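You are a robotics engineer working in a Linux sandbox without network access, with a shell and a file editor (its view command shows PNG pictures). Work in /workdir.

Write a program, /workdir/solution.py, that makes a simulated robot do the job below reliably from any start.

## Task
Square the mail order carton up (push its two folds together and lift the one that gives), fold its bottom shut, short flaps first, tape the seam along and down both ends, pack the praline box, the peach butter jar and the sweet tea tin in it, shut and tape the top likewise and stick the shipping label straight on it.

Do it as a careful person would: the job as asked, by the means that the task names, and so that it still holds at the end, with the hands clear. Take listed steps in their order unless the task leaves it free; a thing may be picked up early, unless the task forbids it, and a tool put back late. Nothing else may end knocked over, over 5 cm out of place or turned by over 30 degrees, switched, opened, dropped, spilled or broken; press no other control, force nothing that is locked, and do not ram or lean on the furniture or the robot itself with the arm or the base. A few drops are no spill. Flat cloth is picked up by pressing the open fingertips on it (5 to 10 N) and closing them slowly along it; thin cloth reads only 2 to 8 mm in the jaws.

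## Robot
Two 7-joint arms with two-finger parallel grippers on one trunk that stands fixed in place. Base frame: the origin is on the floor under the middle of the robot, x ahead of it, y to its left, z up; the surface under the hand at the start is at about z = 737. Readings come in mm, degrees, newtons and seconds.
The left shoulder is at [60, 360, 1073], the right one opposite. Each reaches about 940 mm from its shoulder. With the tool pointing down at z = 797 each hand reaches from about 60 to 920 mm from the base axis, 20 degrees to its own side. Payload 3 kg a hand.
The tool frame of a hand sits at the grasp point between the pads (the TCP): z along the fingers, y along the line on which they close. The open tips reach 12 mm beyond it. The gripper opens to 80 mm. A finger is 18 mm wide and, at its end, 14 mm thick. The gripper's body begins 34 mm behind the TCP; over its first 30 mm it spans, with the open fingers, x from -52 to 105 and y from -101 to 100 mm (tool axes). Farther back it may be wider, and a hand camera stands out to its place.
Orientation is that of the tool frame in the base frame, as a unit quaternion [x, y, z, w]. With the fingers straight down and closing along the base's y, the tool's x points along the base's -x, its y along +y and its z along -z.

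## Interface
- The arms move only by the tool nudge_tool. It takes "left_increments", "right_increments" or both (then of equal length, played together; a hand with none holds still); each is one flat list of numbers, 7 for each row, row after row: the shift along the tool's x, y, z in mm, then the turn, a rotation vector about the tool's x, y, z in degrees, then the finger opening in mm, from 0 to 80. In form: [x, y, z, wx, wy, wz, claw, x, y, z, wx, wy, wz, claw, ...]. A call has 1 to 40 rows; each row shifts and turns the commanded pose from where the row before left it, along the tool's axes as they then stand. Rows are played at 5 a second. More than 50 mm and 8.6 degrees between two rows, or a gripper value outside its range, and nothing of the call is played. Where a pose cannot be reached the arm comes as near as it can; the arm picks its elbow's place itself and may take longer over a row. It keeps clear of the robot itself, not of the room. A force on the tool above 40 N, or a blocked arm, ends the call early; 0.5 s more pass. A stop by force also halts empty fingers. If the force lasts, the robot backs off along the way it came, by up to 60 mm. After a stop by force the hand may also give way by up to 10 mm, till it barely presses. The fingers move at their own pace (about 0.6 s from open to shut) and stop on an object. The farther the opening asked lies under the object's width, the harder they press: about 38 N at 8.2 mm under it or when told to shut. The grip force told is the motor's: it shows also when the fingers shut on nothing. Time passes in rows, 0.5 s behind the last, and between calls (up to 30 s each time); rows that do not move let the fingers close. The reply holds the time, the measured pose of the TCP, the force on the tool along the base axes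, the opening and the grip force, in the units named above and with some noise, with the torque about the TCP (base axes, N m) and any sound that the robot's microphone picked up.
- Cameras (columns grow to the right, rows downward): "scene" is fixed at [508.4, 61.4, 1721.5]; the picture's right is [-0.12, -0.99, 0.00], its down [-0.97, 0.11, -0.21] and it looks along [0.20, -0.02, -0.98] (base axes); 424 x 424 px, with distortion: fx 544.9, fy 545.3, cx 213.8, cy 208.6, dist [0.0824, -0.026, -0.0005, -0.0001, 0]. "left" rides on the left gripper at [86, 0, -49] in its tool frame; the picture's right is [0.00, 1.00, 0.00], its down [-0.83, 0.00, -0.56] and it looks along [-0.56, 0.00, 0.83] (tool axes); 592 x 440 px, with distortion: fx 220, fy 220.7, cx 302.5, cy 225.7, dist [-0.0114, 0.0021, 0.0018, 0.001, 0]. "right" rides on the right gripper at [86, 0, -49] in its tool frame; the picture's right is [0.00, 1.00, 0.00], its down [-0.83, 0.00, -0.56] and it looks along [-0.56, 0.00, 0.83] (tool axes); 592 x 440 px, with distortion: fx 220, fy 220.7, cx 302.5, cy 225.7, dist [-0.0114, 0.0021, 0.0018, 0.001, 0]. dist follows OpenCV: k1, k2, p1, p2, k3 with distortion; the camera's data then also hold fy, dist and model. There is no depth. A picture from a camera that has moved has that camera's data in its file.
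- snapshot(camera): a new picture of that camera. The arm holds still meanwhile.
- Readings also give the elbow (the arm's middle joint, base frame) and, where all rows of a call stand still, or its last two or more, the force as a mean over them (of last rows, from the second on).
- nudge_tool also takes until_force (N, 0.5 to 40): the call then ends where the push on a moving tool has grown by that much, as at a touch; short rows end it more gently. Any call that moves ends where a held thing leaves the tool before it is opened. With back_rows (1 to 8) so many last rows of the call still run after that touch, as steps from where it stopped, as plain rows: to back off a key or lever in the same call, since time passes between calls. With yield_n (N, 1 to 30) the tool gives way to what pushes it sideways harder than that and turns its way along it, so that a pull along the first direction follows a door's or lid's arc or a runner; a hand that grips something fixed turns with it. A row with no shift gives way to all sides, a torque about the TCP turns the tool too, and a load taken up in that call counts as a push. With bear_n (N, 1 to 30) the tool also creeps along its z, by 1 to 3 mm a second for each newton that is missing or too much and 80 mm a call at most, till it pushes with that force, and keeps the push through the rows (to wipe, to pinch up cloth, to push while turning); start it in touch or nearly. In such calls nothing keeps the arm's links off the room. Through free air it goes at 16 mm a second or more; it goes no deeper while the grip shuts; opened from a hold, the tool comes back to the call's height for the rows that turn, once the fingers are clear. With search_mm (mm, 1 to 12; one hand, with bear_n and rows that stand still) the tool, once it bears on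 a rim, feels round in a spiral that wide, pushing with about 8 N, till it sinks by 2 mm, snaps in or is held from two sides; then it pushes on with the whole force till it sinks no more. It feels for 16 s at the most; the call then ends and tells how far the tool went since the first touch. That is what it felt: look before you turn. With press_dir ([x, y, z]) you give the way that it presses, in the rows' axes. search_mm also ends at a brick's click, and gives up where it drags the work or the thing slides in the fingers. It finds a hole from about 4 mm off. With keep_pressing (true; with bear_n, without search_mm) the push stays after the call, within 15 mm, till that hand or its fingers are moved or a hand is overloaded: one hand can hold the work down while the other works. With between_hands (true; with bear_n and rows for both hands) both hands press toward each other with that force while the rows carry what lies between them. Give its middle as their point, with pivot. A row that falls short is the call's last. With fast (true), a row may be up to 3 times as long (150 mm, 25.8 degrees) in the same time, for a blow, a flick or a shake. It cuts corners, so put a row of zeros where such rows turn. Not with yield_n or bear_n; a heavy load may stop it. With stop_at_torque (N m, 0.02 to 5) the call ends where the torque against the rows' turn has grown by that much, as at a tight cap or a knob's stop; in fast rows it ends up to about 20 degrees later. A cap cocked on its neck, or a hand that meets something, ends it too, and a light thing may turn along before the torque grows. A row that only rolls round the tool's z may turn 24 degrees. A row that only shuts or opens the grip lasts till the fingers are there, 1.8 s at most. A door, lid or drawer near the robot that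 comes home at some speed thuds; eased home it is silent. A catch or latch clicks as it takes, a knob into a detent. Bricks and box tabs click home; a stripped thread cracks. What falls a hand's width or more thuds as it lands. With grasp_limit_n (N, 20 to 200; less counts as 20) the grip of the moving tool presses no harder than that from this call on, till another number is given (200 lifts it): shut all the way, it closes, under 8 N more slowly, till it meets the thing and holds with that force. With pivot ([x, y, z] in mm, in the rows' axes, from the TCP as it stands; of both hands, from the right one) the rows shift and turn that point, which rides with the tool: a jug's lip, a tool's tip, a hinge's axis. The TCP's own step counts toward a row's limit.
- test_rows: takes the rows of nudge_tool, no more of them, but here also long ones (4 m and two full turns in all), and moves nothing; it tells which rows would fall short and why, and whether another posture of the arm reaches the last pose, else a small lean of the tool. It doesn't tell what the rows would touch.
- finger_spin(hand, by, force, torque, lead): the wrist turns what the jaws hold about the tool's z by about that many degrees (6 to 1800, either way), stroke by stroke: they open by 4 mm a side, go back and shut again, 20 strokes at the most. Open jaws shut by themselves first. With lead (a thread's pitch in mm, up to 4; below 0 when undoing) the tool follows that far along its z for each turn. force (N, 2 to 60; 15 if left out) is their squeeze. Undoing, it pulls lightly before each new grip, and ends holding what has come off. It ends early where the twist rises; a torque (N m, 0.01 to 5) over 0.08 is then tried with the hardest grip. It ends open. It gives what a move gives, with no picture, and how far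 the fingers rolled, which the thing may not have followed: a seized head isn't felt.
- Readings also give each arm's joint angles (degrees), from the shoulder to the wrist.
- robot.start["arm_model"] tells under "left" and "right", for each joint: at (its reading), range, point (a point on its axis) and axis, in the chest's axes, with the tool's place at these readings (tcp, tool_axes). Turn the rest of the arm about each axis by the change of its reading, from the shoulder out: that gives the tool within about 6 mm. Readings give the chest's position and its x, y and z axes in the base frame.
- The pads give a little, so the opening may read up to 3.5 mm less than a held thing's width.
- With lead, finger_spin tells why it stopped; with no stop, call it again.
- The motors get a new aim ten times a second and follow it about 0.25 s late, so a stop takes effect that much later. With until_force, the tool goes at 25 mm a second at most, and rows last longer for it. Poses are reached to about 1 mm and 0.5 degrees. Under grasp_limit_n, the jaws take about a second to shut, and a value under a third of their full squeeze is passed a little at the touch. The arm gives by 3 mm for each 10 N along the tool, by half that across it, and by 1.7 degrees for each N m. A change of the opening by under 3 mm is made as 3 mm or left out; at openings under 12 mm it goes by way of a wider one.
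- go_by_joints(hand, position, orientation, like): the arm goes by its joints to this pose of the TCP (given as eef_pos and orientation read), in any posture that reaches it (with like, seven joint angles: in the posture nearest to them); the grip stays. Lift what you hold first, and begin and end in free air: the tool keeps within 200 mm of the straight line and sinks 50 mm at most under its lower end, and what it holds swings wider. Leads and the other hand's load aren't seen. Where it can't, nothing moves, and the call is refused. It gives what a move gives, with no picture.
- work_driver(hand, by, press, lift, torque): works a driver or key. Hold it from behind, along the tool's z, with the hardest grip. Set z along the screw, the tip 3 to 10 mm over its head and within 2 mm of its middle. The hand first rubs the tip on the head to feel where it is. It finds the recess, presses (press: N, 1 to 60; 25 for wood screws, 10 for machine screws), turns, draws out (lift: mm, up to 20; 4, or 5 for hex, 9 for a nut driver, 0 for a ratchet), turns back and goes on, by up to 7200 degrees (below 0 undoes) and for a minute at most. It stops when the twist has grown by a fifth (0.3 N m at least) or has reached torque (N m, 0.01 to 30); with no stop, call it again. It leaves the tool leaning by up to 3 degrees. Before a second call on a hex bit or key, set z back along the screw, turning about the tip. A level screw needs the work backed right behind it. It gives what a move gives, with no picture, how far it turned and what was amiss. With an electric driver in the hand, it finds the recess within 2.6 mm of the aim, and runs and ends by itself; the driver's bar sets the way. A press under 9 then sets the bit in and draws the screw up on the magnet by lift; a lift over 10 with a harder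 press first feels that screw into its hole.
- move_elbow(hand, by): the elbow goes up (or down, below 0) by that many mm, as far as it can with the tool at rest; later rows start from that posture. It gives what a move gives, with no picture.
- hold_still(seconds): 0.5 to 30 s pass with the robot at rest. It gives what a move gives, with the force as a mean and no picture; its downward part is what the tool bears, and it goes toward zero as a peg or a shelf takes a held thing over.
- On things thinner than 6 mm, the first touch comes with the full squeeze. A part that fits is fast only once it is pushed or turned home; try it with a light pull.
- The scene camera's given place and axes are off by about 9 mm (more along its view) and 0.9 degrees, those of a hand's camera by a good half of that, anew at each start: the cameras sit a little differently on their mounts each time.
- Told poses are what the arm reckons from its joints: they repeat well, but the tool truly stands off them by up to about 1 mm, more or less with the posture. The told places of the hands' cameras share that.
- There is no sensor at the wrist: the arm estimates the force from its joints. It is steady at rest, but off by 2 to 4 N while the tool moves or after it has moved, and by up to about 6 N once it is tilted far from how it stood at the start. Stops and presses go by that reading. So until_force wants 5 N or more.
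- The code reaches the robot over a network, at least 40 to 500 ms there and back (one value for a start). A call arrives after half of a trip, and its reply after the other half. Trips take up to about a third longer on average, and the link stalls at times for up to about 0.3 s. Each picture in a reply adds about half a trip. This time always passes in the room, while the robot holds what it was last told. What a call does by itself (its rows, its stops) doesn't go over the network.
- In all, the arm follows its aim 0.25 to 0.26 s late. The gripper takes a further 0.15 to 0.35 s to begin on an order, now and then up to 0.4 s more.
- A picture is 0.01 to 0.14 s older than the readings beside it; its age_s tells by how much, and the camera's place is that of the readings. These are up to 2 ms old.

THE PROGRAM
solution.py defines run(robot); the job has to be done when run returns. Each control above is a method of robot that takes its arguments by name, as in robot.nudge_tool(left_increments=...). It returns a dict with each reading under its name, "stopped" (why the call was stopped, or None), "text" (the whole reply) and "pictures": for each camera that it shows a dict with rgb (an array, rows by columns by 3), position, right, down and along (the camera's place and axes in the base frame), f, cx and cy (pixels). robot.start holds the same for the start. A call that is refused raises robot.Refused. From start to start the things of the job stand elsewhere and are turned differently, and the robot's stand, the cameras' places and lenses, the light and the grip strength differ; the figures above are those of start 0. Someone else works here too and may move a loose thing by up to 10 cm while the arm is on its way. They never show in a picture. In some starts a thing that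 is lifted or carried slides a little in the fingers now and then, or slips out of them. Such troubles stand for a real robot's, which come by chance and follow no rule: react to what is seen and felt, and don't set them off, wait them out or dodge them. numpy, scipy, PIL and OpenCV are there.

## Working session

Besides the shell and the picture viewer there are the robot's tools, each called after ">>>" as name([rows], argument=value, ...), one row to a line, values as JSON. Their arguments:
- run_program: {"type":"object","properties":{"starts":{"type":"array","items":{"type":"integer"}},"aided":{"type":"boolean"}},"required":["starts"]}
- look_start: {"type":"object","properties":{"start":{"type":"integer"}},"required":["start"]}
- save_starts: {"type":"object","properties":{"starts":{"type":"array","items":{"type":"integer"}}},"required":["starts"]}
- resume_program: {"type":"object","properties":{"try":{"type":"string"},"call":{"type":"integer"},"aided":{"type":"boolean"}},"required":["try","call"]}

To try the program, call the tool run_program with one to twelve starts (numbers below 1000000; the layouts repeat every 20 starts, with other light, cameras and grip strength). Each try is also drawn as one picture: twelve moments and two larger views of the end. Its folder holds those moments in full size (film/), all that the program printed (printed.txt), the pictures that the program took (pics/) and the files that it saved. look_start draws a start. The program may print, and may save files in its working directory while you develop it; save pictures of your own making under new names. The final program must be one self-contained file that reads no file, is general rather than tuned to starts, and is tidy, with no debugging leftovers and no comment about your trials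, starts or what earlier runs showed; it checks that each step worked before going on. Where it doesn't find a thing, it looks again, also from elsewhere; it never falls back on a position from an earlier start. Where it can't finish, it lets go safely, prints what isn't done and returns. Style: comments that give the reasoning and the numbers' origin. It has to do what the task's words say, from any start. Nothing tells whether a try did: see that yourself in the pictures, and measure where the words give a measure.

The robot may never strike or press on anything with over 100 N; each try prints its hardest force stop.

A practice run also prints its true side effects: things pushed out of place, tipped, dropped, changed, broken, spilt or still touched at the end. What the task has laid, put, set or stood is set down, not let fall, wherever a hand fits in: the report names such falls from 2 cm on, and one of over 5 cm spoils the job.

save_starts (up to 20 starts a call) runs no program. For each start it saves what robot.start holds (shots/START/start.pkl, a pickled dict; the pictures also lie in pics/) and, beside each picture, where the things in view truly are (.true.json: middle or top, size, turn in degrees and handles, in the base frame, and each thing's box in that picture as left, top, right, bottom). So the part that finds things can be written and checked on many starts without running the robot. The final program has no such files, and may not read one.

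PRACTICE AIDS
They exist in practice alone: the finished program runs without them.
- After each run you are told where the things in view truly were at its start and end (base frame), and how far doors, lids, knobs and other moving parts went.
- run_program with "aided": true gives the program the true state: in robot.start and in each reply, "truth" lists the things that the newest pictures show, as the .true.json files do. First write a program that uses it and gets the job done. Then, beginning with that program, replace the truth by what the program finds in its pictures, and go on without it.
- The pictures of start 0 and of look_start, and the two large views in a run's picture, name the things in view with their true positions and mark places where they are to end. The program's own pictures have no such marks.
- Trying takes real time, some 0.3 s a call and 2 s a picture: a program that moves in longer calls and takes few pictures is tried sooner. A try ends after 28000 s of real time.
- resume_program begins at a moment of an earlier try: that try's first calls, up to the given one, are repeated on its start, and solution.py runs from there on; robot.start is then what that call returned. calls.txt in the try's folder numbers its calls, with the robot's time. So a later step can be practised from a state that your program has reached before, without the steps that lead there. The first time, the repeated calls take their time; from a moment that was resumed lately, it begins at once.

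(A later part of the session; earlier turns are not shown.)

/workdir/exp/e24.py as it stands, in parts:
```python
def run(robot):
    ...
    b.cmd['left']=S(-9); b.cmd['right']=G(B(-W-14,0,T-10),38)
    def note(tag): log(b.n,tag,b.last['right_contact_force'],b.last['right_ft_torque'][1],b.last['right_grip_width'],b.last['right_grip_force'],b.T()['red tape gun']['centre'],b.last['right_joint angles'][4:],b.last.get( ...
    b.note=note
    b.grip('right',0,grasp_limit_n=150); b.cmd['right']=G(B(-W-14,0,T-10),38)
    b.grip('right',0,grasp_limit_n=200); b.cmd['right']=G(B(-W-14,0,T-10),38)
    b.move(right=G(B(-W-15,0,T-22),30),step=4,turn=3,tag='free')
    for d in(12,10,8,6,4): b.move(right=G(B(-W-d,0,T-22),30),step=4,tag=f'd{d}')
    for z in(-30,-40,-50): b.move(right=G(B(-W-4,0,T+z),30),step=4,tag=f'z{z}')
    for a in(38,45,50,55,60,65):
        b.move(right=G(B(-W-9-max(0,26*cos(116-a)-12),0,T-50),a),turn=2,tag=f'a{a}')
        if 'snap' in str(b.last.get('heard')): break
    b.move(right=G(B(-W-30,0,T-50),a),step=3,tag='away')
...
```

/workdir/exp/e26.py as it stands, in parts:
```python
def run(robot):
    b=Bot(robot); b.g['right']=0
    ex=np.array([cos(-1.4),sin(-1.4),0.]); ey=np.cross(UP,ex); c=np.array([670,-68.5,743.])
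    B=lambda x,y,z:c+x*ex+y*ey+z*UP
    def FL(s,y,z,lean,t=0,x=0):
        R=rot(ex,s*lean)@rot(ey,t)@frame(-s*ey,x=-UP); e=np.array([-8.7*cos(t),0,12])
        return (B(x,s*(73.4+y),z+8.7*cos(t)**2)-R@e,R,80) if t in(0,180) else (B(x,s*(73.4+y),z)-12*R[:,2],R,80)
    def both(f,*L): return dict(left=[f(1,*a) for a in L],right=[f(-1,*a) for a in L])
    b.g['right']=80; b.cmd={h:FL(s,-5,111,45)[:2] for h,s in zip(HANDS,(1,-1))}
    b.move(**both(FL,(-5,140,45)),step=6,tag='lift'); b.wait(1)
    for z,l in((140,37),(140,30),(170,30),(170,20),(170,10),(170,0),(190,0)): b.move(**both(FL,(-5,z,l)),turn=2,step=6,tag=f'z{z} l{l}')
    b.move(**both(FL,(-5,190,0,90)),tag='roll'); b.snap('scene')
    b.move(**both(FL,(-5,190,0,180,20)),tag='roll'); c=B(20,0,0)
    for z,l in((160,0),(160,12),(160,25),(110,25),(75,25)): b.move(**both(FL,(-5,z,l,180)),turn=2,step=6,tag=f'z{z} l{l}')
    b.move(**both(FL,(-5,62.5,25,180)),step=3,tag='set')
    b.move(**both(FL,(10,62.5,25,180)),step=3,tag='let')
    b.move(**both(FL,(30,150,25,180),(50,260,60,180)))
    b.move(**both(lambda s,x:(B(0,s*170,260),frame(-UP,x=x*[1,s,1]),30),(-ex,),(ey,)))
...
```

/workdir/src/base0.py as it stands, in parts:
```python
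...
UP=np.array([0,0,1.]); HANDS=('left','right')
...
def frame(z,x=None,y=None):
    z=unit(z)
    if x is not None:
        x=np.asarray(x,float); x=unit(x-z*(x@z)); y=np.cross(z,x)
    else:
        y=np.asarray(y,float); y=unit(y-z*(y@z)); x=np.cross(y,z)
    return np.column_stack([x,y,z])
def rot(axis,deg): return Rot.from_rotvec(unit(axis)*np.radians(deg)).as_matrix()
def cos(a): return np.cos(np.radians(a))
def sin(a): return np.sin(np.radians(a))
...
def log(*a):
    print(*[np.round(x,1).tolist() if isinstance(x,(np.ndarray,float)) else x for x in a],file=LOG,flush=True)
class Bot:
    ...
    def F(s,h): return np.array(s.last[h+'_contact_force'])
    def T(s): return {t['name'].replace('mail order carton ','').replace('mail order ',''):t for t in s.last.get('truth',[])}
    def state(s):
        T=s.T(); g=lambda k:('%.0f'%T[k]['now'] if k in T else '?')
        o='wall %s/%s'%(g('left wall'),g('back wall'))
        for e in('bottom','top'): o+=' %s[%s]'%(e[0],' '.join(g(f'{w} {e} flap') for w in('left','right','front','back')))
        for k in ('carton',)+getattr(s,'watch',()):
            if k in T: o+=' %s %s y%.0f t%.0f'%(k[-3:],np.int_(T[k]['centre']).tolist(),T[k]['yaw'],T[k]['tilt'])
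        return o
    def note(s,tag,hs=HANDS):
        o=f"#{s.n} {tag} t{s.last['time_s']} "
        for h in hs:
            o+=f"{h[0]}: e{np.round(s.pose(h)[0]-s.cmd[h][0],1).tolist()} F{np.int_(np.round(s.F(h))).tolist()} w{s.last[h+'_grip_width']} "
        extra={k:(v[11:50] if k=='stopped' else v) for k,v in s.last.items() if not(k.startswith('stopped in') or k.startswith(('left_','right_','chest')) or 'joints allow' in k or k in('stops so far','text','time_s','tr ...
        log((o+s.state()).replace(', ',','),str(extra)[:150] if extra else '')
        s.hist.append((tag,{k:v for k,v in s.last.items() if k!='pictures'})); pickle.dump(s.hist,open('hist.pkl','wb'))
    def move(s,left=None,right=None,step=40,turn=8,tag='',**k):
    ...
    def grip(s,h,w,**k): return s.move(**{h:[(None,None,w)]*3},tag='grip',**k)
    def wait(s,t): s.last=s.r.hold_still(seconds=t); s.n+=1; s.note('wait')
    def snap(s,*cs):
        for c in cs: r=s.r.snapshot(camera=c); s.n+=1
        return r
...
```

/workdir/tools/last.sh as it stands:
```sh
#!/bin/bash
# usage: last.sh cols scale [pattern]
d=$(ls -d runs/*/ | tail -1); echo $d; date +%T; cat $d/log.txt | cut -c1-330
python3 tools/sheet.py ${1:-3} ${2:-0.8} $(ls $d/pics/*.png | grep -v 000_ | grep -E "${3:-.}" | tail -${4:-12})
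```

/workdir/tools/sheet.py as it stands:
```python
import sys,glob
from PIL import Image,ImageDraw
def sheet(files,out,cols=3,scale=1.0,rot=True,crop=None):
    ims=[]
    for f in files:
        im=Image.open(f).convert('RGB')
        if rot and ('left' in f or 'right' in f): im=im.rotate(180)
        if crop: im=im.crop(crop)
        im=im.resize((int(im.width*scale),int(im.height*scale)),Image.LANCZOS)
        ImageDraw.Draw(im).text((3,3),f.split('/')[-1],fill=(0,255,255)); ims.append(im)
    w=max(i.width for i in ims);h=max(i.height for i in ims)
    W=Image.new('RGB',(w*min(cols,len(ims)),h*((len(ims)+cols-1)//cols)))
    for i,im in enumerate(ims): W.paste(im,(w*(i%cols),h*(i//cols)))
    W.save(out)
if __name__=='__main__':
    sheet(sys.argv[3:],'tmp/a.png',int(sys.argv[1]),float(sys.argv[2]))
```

>>> resume_program(try="031_start1", call=187, aided=true)

```text
start 1: the program crashed; ended at 438 s after 32 calls; force stops 0; side effects: mo carton left top is still touched; mo carton back top is still touched; picture: runs/032_start1/film.png
truly, at the start (base frame, mm): mail order carton middle [709.0, -55.0, 744.0], turned -94.0 degrees; praline box middle [729.0, 164.0, 763.0], turned -61.0 degrees; mail order carton inside top [665.0, -52.0, 816.0], turned -94.0 degrees; peach butter jar middle [605.0, -369.0, 776.0], turned -84.0 degrees; sweet tea tin middle [617.0, 191.0, 776.0], turned -99.0 degrees; shipping label middle [832.0, 143.0, 818.0], turned -94.0 degrees; mail order carton back bottom flap middle [615.0, -189.0, 753.0], turned to 0.0 degrees (shut 90.0, open 0.0); mail order carton front bottom flap middle [623.0, -50.0, 744.0], turned to 0.0 degrees (shut 90.0, open 0.0); mail order carton back wall middle [701.0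, -195.0, 753.0], turned to 178.0 degrees (shut 90.0, open 0.0); label feeder middle [863.0, 141.0, 780.0], turned -94.0 degrees; mail order carton left bottom flap middle [629.0, -20.0, 751.0], turned to 0.0 degrees (shut 90.0, open 0.0); mail order carton left wall middle [711.0, -25.0, 751.0], turned to 2.0 degrees (shut 90.0, open 0.0); mail order carton left top flap middle [794.0, -30.0, 751.0], turned to 0.0 degrees (shut 90.0, open 0.0); mail order carton back top flap middle [787.0, -200.0, 753.0], turned to 0.0 degrees (shut 90.0, open 0.0)
truly, at the end (base frame, mm): mail order carton middle [733.0, -140.0, 795.0], turned 179.0 degrees; praline box middle [729.0, 164.0, 763.0], turned -61.0 degrees; mail order carton inside top [734.0, -69.0, 750.0], turned 179.0 degrees; peach butter jar middle [605.0, -369.0, 776.0], turned -84.0 degrees; sweet tea tin middle [603.0, 195.0, 776.0], turned -100.0 degrees; shipping label middle [832.0, 143.0, 818.0], turned -94.0 degrees; mail order carton back top flap middle [736.0, 36.0, 859.0], turned to -67.2 degrees (shut 90.0, open 0.0); mail order carton left top flap middle [845.0, -70.0, 876.0], turned to -14.7 degrees (shut 90.0, open 0.0); mail order carton back wall middle [735.0, 3.0, 795.0], turned to 90.2 degrees (shut 90.0, open 0.0); mail order carton left wall middle [836.0, -70.0, 795.0], turned to 89.8 degrees (shut 90.0, open 0.0); mail order carton back bottom flap middle [735.0, -32.0, 744.0], turned to 90.1 degrees (shut 90.0, open 0.0); mail order carton right top flap middle [633.0, -66.0, 878.0], turned to 0.7 degrees (shut 90.0, open 0.0); mail order carton right wall middle [632.0, -66.0, 795.0], turned to 89.8 degrees (shut 90.0, open 0.0); mail order carton left bottom flap middle [800.0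, -70.0, 748.0], turned to 89.8 degrees (shut 90.0, open 0.0); mail order carton right bottom flap middle [668.0, -67.0, 748.0], turned to 89.8 degrees (shut 90.0, open 0.0); mail order carton front top flap middle [732.0, -172.0, 861.0], turned to -64.1 degrees (shut 90.0, open 0.0)
truly, parts that move: mail order carton back bottom flap turns from 90 (shut) to 0 (open) degrees: 0 at the start, 0 to 90.3 on the way, 90.1 at the end; mail order carton front bottom flap turns from 90 (shut) to 0 (open) degrees: 0 at the start, 0 to 90.3 on the way, 90.1 at the end; mail order carton back wall turns from 90 (shut) to 0 (open) degrees: 178 at the start, 90.2 to 178 on the way, 90.2 at the end; mail order carton left bottom flap turns from 90 (shut) to 0 (open) degrees: 0 at the start, 0 to 90 on the way, 89.8 at the end; mail order carton left wall turns from 90 (shut) to 0 (open) degrees: 2 at the start, 2 to 89.8 on the way, 89.8 at the end; mail order carton left top flap turns from 90 (shut) to 0 (open) degrees: 0 at the start, -14.7 to 0 on the way, -14.7 at the end; mail order carton back top flap turns from 90 (shut) to 0 (open) degrees: 0 at the start, -114.4 to 5.1 on the way, -67.2 at the end; mail order carton right bottom flap turns from 90 (shut) to 0 (open) degrees: 90 at the start, 89.8 to 90 on the way, 89.8 at the end
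Traceback (most recent call last):
  File "solution.py", line 120, in run
    for a0,a1 in((-8,50),(50,95),(95,115)): b.move(right=[SS(s,a) for a in np.linspace(a0,a1,7)[1:]],tag=f's{a1}')
                                            ~~~~~~^^^^^^^^^^^^^^^^^^^^^^^^^^^^^^^^^^^^^^^^^^^^^^^^^^^^^^^^^^^^^^^^
  File "solution.py", line 61, in move
    if any('out of reach' in x for x in s.last): raise RuntimeError('reach '+tag)
                                                 ^^^^^^^^^^^^^^^^^^^^^^^^^^^^^^^^
RuntimeError: reach s50
```

```bash
cd /workdir && tools/last.sh 3 1 . 3 | sed "s/wall [0-9?]*.[0-9?]* b.[90? ]*.//; s/ w80.0//g; s/ w79.7//"
```

```text
runs/032_start1/
23:35:02
#1 lift t372.3 l: e[0.7,5.1,-0.2] F[-2,11,0] r: e[2.4,-5.3,0.5] F[-1,-12,-2]  t[-0 ? ? 1] ton [668,-140,864] y-1 t90 
#2 wait t373.9 l: e[1.2,5.1,-0.1] F[-2,10,0] r: e[2.4,-5.3,0.5] F[-1,-12,-2]  t[-0 ? ? 1] ton [668,-140,864] y-1 t90 
#3 z140 l37 t375.4 l: e[1.0,5.1,0.1] F[-1,9,2] r: e[2.6,-5.3,0.7] F[0,-11,1]  t[-0 ? ? 0] ton [668,-140,864] y-1 t90 
#4 z140 l30 t376.9 l: e[0.5,5.0,0.4] F[-2,9,1] r: e[2.0,-5.4,0.0] F[-1,-12,0]  t[-0 ? ? 0] ton [668,-140,864] y-1 t90 
#5 z170 l30 t378.6 l: e[0.8,4.1,-0.4] F[-3,9,1] r: e[1.7,-4.6,-0.1] F[-1,-11,-2]  t[-0 ? ? 0] ton [666,-141,869] y-2 t90 
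#6 z170 l20 t380.6 l: e[0.5,2.3,1.0] F[-3,5,2] r: e[1.4,-2.4,0.8] F[-1,-8,1]  t[-0 ? ? 1] ton [664,-140,864] y-1 t90 
#7 z170 l10 t382.3 l: e[0.6,3.7,1.2] F[-5,7,4] r: e[1.9,-3.8,1.2] F[-1,-10,1] w79.4  t[-0 ? ? 1] ton [663,-140,864] y-2 t90 
#8 z170 l0 t384.0 l: e[1.0,5.2,1.1] F[-6,12,6] r: e[1.9,-5.3,1.5] F[-1,-13,4]  t[-0 ? ? 1] ton [663,-140,864] y-2 t90 
#9 z190 l0 t385.5 l: e[1.0,4.8,-0.5] F[-5,12,1] r: e[2.3,-5.7,-0.3] F[-2,-12,-4]  t[-0 ? ? 1] ton [664,-141,882] y-2 t90 
#10 roll t388.6 l: e[0.9,5.4,0.6] F[-6,10,1] r: e[2.0,-5.2,-0.4] F[1,-12,-4]  t[-0 ? ? 1] ton [623,-139,937] y-4 t90 
#12 roll t392.1 l: e[1.1,5.5,-0.1] F[-2,9,1] r: e[1.4,-5.2,-0.6] F[-4,-12,-3]  t[-0 ? 1 1] ton [694,-140,980] y179 t90 
#13 z160 l0 t393.8 l: e[0.9,5.4,-0.4] F[-3,10,3] r: e[1.1,-5.2,-0.2] F[-3,-12,-3]  t[-0 ? 1 1] ton [693,-140,951] y179 t91 
#14 z160 l12 t395.9 l: e[1.2,5.0,-0.8] F[-1,10,-1] r: e[1.1,-5.3,0.0] F[-3,-11,-3]  t[-0 ? 1 1] ton [693,-140,951] y179 t91 
#15 z160 l25 t398.8 l: e[-0.7,1.2,0.5] F[-2,2,2] r: e[0.0,-0.6,1.2] F[0,-5,-1]  t[-0 ? 4 4] ton [733,-142,795] y179 t90 {'heard': 'thud'}
#16 z110 l25 t401.3 l: e[-0.5,3.5,1.0] F[-3,6,2] r: e[0.4,-3.9,1.0] F[-2,-9,0]  t[-0 ? 6 5] ton [733,-142,795] y179 t90 
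#17 z75 l25 t403.2 l: e[0.3,5.4,0.1] F[-4,9,3] r: e[0.7,-5.1,0.7] F[0,-11,0]  t[-0 ? 1 2] ton [733,-142,795] y179 t90 
#18 set t404.9 l: e[0.6,5.2,0.7] F[-4,9,1] r: e[0.9,-5.4,0.1] F[0,-12,-1]  t[-0 ? 1 2] ton [733,-142,795] y179 t90 
#19 let t406.9 l: e[-0.8,0.5,0.0] F[-2,0,1] r: e[-0.1,-1.1,0.5] F[0,-2,-1]  t[-0 ? 1 2] ton [733,-142,795] y179 t90 
#20  t409.4 l: e[-0.4,0.2,-0.0] F[-2,0,0] r: e[0.1,-1.2,0.1] F[-2,-2,-1]  t[-0 ? 1 2] ton [733,-142,795] y179 t90 
#21  t415.1 l: e[-0.7,0.3,0.2] F[0,1,0] w30.1 r: e[0.1,-1.1,0.6] F[-1,-3,0] w30.1  t[-0 ? 1 2] ton [733,-142,795] y179 t90 
{'name': 'mail order carton inside', 'top': [734.0, -70.0, 750.0], 'size': [188.0, 128.0], 'yaw': 179.0}
back top flap [736.0, 1.0, 881.0] [736.0, 2.0, 846.0]
front top flap [733.0, -141.0, 881.0] [733.0, -142.0, 846.0]
left top flap [836.0, -72.0, 877.0] [836.0, -72.0, 842.0]
#23  t417.9 l: e[-0.7,0.6,0.6] F[0,0,2] w30.1 r: e[0.2,-1.0,0.8] F[1,-1,1] w30.1  t[-0 1 1 2] ton [733,-142,795] y179 t90 
#24 s50 t419.8 l: e[-1.1,-0.6,2.7] F[0,-4,5] w30.1 r: e[0.0,0.6,3.3] F[0,3,3] w30.1  t[-0 1 -48 -46] ton [732,-140,795] y179 t90 
#25 s95 t421.7 l: e[-0.2,2.2,2.8] F[1,2,4] w30.1 r: e[0.3,-2.0,3.0] F[-2,0,5] w30.1  t[-0 1 -92 -92] ton [733,-140,795] y179 t90 
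#26 s115 t423.6 l: e[-0.3,3.7,3.6] F[-2,3,6] w30.1 r: e[0.5,-3.4,2.9] F[-4,-4,5] w30.4  t[-0 1 -112 -114] ton [733,-140,795] y179 t90 
#27 wait t427.3 l: e[-0.3,3.5,3.1] F[-2,3,5] w30.1 r: e[0.6,-3.2,2.6] F[-3,-4,4] w30.4  t[-0 1 -113 -114] ton [733,-140,795] y179 t90 
#28 off t429.8 l: e[-0.9,0.6,0.1] F[-2,1,0] w30.1 r: e[-0.4,-1.0,0.2] F[1,-2,1] w30.1  t[-0 1 -64 -65] ton [732,-140,795] y179 t90 
#29  t431.9 l: e[-0.9,1.8,0.0] F[-2,0,0] r: e[-0.4,-1.2,0.1] F[1,-2,1] w30.1  t[-0 1 -64 -65] ton [732,-140,795] y179 t90 
#30 hold t433.4 l: e[0.0,1.2,8.3] F[-4,0,14] w79.4 r: e[-0.6,-1.2,0.2] F[1,-2,1] w30.1  t[-0 1 -64 -66] ton [732,-140,795] y179 t90 
#31  t436.4 l: e[0.1,0.9,8.2] F[-4,2,14] r: e[0.8,-2.0,0.8] F[-2,-1,0] w0.0  t[-0 1 -64 -67] ton [732,-140,795] y179 t90 
#32 s50 t437.7 l: e[0.5,0.9,8.2] F[-1,0,12] r: e[-28.7,-1.0,18.2] F[-5,-2,0] w0.0  t[-15 1 -64 -67] ton [733,-140,795] y179 t90 {'right hand out of reach, approached as far as the arm can': 'row 3 (row 3: the arm is stretched; short by 4.0 mm and 0.0 degrees)'}
```

```bash
cd /workdir && python - <<'E'
s=open('exp/e26.py').read()
a=s.index("    b.move(**both(FL,(-5,140,45))")
s=s[:a]+"""    def note(tag):
        if tag: log(b.n,tag,np.int_(b.F('left')),np.int_(b.F('right')),b.T()['carton']['centre'],b.T()['carton']['tilt'],b.last.get('heard') or '')
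    b.note=note
    b.move(**both(FL,(-5,111,45,0,20)),step=6,tag='x+20')
    for l,z in((45,111),(30,111),(22,111),(17,111),(12,115),(60,125),(70,130),(80,135)):
        b.move(**both(FL,(8,z,l,0,20)),step=6,turn=5)
        b.move(**both(FL,(-5,z,l,0,20)),step=3,tag=f'l{l}')
        b.move(**both(FL,(-5,z+12,l,0,20)),step=6,tag='up12')
        b.move(**both(FL,(-5,z,l,0,20),(8,z,l,0,20)),step=6)
"""
open('exp/e27.py','w').write(s)
E
cat src/base0.py exp/e27.py > solution.py; python tools/mock.py 031_start1 187
```

```text
mock done 48
```

>>> resume_program(try="031_start1", call=187, aided=true)

```text
start 1: the program ran to its end; ended at 423 s after 33 calls; force stops 0; side effects: none; picture: runs/033_start1/film.png
truly, at the start (base frame, mm): mail order carton middle [709.0, -55.0, 744.0], turned -94.0 degrees; praline box middle [729.0, 164.0, 763.0], turned -61.0 degrees; mail order carton inside top [665.0, -52.0, 816.0], turned -94.0 degrees; peach butter jar middle [605.0, -369.0, 776.0], turned -84.0 degrees; sweet tea tin middle [617.0, 191.0, 776.0], turned -99.0 degrees; shipping label middle [832.0, 143.0, 818.0], turned -94.0 degrees; mail order carton back bottom flap middle [615.0, -189.0, 753.0], turned to 0.0 degrees (shut 90.0, open 0.0); mail order carton front bottom flap middle [623.0, -50.0, 744.0], turned to 0.0 degrees (shut 90.0, open 0.0); mail order carton back wall middle [701.0, -195.0, 753.0], turned to 178.0 degrees (shut 90.0, open 0.0); label feeder middle [863.0, 141.0, 780.0], turned -94.0 degrees; mail order carton left bottom flap middle [629.0, -20.0, 751.0], turned to 0.0 degrees (shut 90.0, open 0.0); mail order carton left wall middle [711.0, -25.0, 751.0], turned to 2.0 degrees (shut 90.0, open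 0.0); mail order carton left top flap middle [794.0, -30.0, 751.0], turned to 0.0 degrees (shut 90.0, open 0.0); mail order carton back top flap middle [787.0, -200.0, 753.0], turned to 0.0 degrees (shut 90.0, open 0.0)
truly, at the end (base frame, mm): mail order carton middle [668.0, -140.0, 864.0], turned -1.0 degrees; mail order carton inside top [670.0, -68.0, 909.0], turned -1.0 degrees; peach butter jar middle [605.0, -369.0, 776.0], turned -84.0 degrees; shipping label middle [832.0, 143.0, 818.0], turned -94.0 degrees; mail order carton back wall middle [672.0, 4.0, 864.0], turned to 90.2 degrees (shut 90.0, open 0.0); mail order carton back bottom flap middle [671.0, -32.0, 915.0], turned to 90.2 degrees (shut 90.0, open 0.0); mail order carton front bottom flap middle [669.0, -104.0, 915.0], turned to 90.2 degrees (shut 90.0, open 0.0); mail order carton right bottom flap middle [736.0, -69.0, 911.0], turned to 89.9 degrees (shut 90.0, open 0.0); mail order carton back top flap middle [672.0, 4.0, 778.0], turned to 0.5 degrees (shut 90.0, open 0.0); mail order carton front top flap middle [668.0, -139.0, 778.0], turned to 1.2 degrees (shut 90.0, open 0.0); mail order carton left bottom flap middle [604.0, -66.0, 911.0], turned to 89.9 degrees (shut 90.0, open 0.0); mail order carton right wall middle [772.0, -70.0, 864.0], turned to 89.8 degrees (shut 90.0, open 0.0); mail order carton right top flap middle [772.0, -70.0, 782.0], turned to 0.0 degrees (shut 90.0, open 0.0); mail order carton left top flap middle [568.0, -65.0, 782.0], turned to -0.0 degrees (shut 90.0, open 0.0); label feeder middle [863.0, 141.0, 780.0], turned -94.0 degrees; red tape gun middle [741.0, -444.0, 772.0], turned 6.0 degrees
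truly, parts that move: mail order carton back bottom flap turns from 90 (shut) to 0 (open) degrees: 0 at the start, 0 to 90.3 on the way, 90.2 at the end; mail order carton front bottom flap turns from 90 (shut) to 0 (open) degrees: 0 at the start, 0 to 90.3 on the way, 90.2 at the end; mail order carton back wall turns from 90 (shut) to 0 (open) degrees: 178 at the start, 90.2 to 178 on the way, 90.2 at the end; mail order carton left bottom flap turns from 90 (shut) to 0 (open) degrees: 0 at the start, 0 to 90 on the way, 89.9 at the end; mail order carton left wall turns from 90 (shut) to 0 (open) degrees: 2 at the start, 2 to 89.8 on the way, 89.8 at the end; mail order carton left top flap turns from 90 (shut) to 0 (open) degrees: 0 at the start, 0 to 0 on the way, -0 at the end; mail order carton back top flap turns from 90 (shut) to 0 (open) degrees: 0 at the start, 0 to 0.6 on the way, 0.5 at the end; mail order carton front top flap turns from 90 (shut) to 0 (open) degrees: 1.4 at the start, 1.1 to 1.4 on the way, 1.2 at the end
```

```bash
cd /workdir && cat runs/033*/log.txt
```

```text
1 x+20 [-1, 11, 0] [-2, -10, -1] [668.0, -140.0, 864.0] 90 
3 l45 [-1, 8, 0] [0, -12, 0] [668.0, -140.0, 864.0] 90 
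4 up12 [-1, 6, 0] [-1, -9, -3] [668.0, -140.0, 864.0] 90 
7 l30 [-4, 7, 1] [0, -10, 0] [668.0, -140.0, 864.0] 90 
8 up12 [-2, 7, 0] [0, -8, -2] [668.0, -140.0, 864.0] 90 
11 l22 [-3, 7, 1] [0, -10, 0] [669.0, -140.0, 864.0] 90 
12 up12 [-4, 8, -1] [0, -9, -2] [669.0, -140.0, 864.0] 90 
15 l17 [-2, 9, 1] [-2, -10, 0] [670.0, -140.0, 864.0] 90 
16 up12 [-4, 9, 0] [0, -10, -3] [669.0, -141.0, 875.0] 90 
19 l12 [-3, 9, 3] [0, -13, 0] [669.0, -141.0, 864.0] 90 
20 up12 [-3, 8, 0] [0, -11, -3] [669.0, -141.0, 876.0] 90 
23 l60 [0, 9, 0] [0, -11, 0] [668.0, -141.0, 864.0] 90 
24 up12 [0, 9, 0] [-1, -11, -2] [668.0, -141.0, 864.0] 90 
27 l70 [0, 11, 0] [0, -13, -1] [668.0, -141.0, 864.0] 90 
28 up12 [-2, 9, 0] [-3, -10, -2] [668.0, -141.0, 864.0] 90 
31 l80 [0, 7, 0] [0, -8, 0] [668.0, -140.0, 864.0] 90 
32 up12 [0, 8, 0] [0, -8, -2] [668.0, -140.0, 864.0] 90 
```

```bash
cd /workdir && cat > src/x1.py <<'E'
class Box:
    def __init__(s,b,z):
        I=b.T().get('inside') or dict(top=[670,-68],yaw=-1); s.c=np.array([*I['top'][:2],z]); s.ex=np.array([cos(I['yaw']),sin(I['yaw']),0]); s.ex*=np.sign(s.ex[0]); s.ey=np.cross(UP,s.ex)
    def __call__(s,x,y,z): return s.c+x*s.ex+y*s.ey+z*UP
def both(f,*L): return dict(left=[f(1,*a) for a in L],right=[f(-1,*a) for a in L])
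def on_flap(hinge,out,a,R,side,w,L=14):
    d=UP*cos(a)-out*sin(a); n=side*(out*cos(a)+UP*sin(a)); sg=-side*np.sign(R[:,0]@out)
    edge=hinge+70*d+1.75*n
    q=edge+L*R[:,2] if n@R[:,2]>0 else edge-L*d
    q=q+n*max(0,-n@(q-sg*17.5*R[:,0]-edge))
    return (q-R@[sg*8.75,0,12],R,w)
def up(w,dz,d=0): return (w[0]+dz*UP+d,)+tuple(w[1:])
def brief(b):
    def note(tag,hs=None):
        b.hist.append((tag,{k:v for k,v in b.last.items() if k!='pictures'})); pickle.dump(b.hist,open('hist.pkl','wb'))
        if tag: log(f"#{b.n} {tag} {np.int_(np.round(b.F('left'))).tolist()} {np.int_(np.round(b.F('right'))).tolist()} w{b.last['left_grip_width']}/{b.last['right_grip_width']} {b.state().split('] ',1)[1]}".replace(', ',','),b.last.get('heard') or '','STOP' if b.last['stopped'] else '')
    if 'MOCK' not in globals(): b.note=note
E
cat > exp/e28.py <<'E'
def run(robot):
    b=Bot(robot); brief(b); B=Box(b,743.); ex,ey=B.ex,B.ey
    def FL(s,x,y,z,t):
        R=rot(ex,s*13*abs(cos(t)))@rot(ey,t)@frame(-s*ey,x=-UP)
        return (B(x,s*(74.4+y),z)-12*R[:,2],R,50)
    b.move(**both(lambda s:(B(-55,s*130,240),frame(-s*ey-UP,x=-UP),50),()))
    b.move(**both(FL,(-55,25,190,0),(-55,12,152,0)))
    b.move(**both(FL,(-55,-5,152,0)),step=3,tag='squeeze')
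    b.move(**both(FL,(-55,-5,190,0),*[(-55+t,-5,190+min(t,45),t) for t in range(15,91,15)],(35,-5,170,90)),step=20,tag='roll')
    b.move(**both(FL,(35,-5,159,90)),step=3,tag='set')
    b.move(**both(FL,(35,6,159,90),(-33,6,159,90)),step=10); b.snap('scene')
    b.move(**both(FL,(-33,-5,159,90)),step=3,tag='squeeze')
    b.move(**both(FL,(-33,-5,190,90),*[(-33-(t-90)/9,-5,200,t) for t in range(105,181,15)],(-43,-5,102,180)),step=20,tag='roll')
    b.move(**both(FL,(-43,-5,90,180)),step=3,tag='set')
    b.move(**both(FL,(-43,10,90,180)),step=5,tag='let')
    b.move(**both(lambda s,y,z,l,x:(B(-40,s*y,z),frame(-UP-l*s*ey,x=x*[1,s,1]),30),(130,150,3,UP),(150,260,.7,-ex),(110,260,.27,ey)))
    B=Box(b,743.); ex,ey=B.ex,B.ey; H=103
    SP=lambda s,a,dz=0:up(on_flap(B(0,s*71.7,H),s*ey,a,frame(-UP*cos(15)-s*ey*sin(15),x=s*ey),-1,30),dz)
    b.move(**both(SP,(10,40),(10,)),step=20)
    b.move(**both(SP,*[(a,) for a in np.linspace(10,-115,20)]),tag='spread')
    b.wait(3); b.move(**both(SP,(-90,),(-70,),(-50,)),step=10,tag='off')
    RS=frame(-UP*cos(30)-ey*sin(30),x=ey); S=lambda dz:(B(0,74,H+2+dz)-RS@[8.7,0,12],RS,80)
    RS=frame(-UP*cos(20)-ey*sin(20),x=ey)
    RW=frame(-UP*cos(20)+ex*sin(20),x=ex)
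    SS=lambda s,a,dz=0:up(on_flap(B(s*102,-45,H-3.5),s*ex,a,RW,-1,0),dz)
    b.move(left=[S(30),S(5)],right=[(B(0,-130,H+110),None,0),(B(0,-100,H+110),RW)]); b.move(left=S(-7),step=3,tag='hold')
    for s,e in((1,-68),(-1,-110)):
        b.move(right=[SS(s,12,40),SS(s,12)],step=20)
        b.move(right=[SS(s,a) for a in np.linspace(12,e,15)],tag=f's{e}')
        b.wait(3); b.move(right=[SS(s,a) for a in np.linspace(e,.4*e,4)]+[SS(s,.4*e,70),(B(0,-100,H+110),RW)],tag='off')
    b.move(left=[S(130),(B(-50,250,300),None)],right=(B(-80,-80,300),None)); b.snap('right')
    b.move(right=(B(-50,-250,300),frame(-UP,x=-ey),70))
    for name,h in(('praline box','left'),('peach butter jar','right'),('sweet tea tin','left')):
        b.watch=(name,); t=b.T()[name]; B=Box(b,743.); ex,ey=B.ex,B.ey; s=1 if h=='left' else -1
        p=np.array([*t['centre'][:2],t['foot_top_z'][1]]); hh=t['size'][2]
        X=max([np.array([cos(t['yaw']+k),sin(t['yaw']+k),0]) for k in range(0,360,180 if 'pral' in name else 90)],key=lambda X:s*X[1])
        if 'pral' in name:
            R=frame(-UP*cos(22)+X*sin(22),x=X); g=p-30*X-3*UP; RP=frame(-UP,x=ey); q=B(-42,-22,7+77.5*sin(22)+37*cos(22))
        else:
            R=frame(-UP,x=X); g=p-4*UP; RP=frame(-UP*cos(13)+ex*sin(13),x=s*ey); q=B(26,-s*33,7+(hh-4)*cos(13)+26*sin(13))
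        b.move(**{h:[(g+130*UP,R,70),(g+60*UP,R,70)]}); b.snap(h); b.move(**{h:(g,R,70)},step=12)
        b.grip(h,0,grasp_limit_n=20)
        b.move(**{h:[(g+40*UP,R),(g+190*UP,R),(q+170*UP,RP)]},step=25,tag='over'); b.snap(h)
        b.move(**{h:(q+30*UP,RP)},step=15,tag='in')
        b.move(**{h:(q+1*UP,RP)},step=4,tag='down'); b.snap(h)
        b.grip(h,62); b.move(**{h:(q+40*UP,RP)},step=8,tag='left'); b.move(**{h:(q+150*UP,RP)}); b.snap(h)
        b.move(**{h:(B(-50,s*250,300),frame(-UP,x=s*ey))})
E
cat src/base0.py src/x1.py exp/e28.py > solution.py; python tools/mock.py 031_start1 185
```

```text
mock done 130
```

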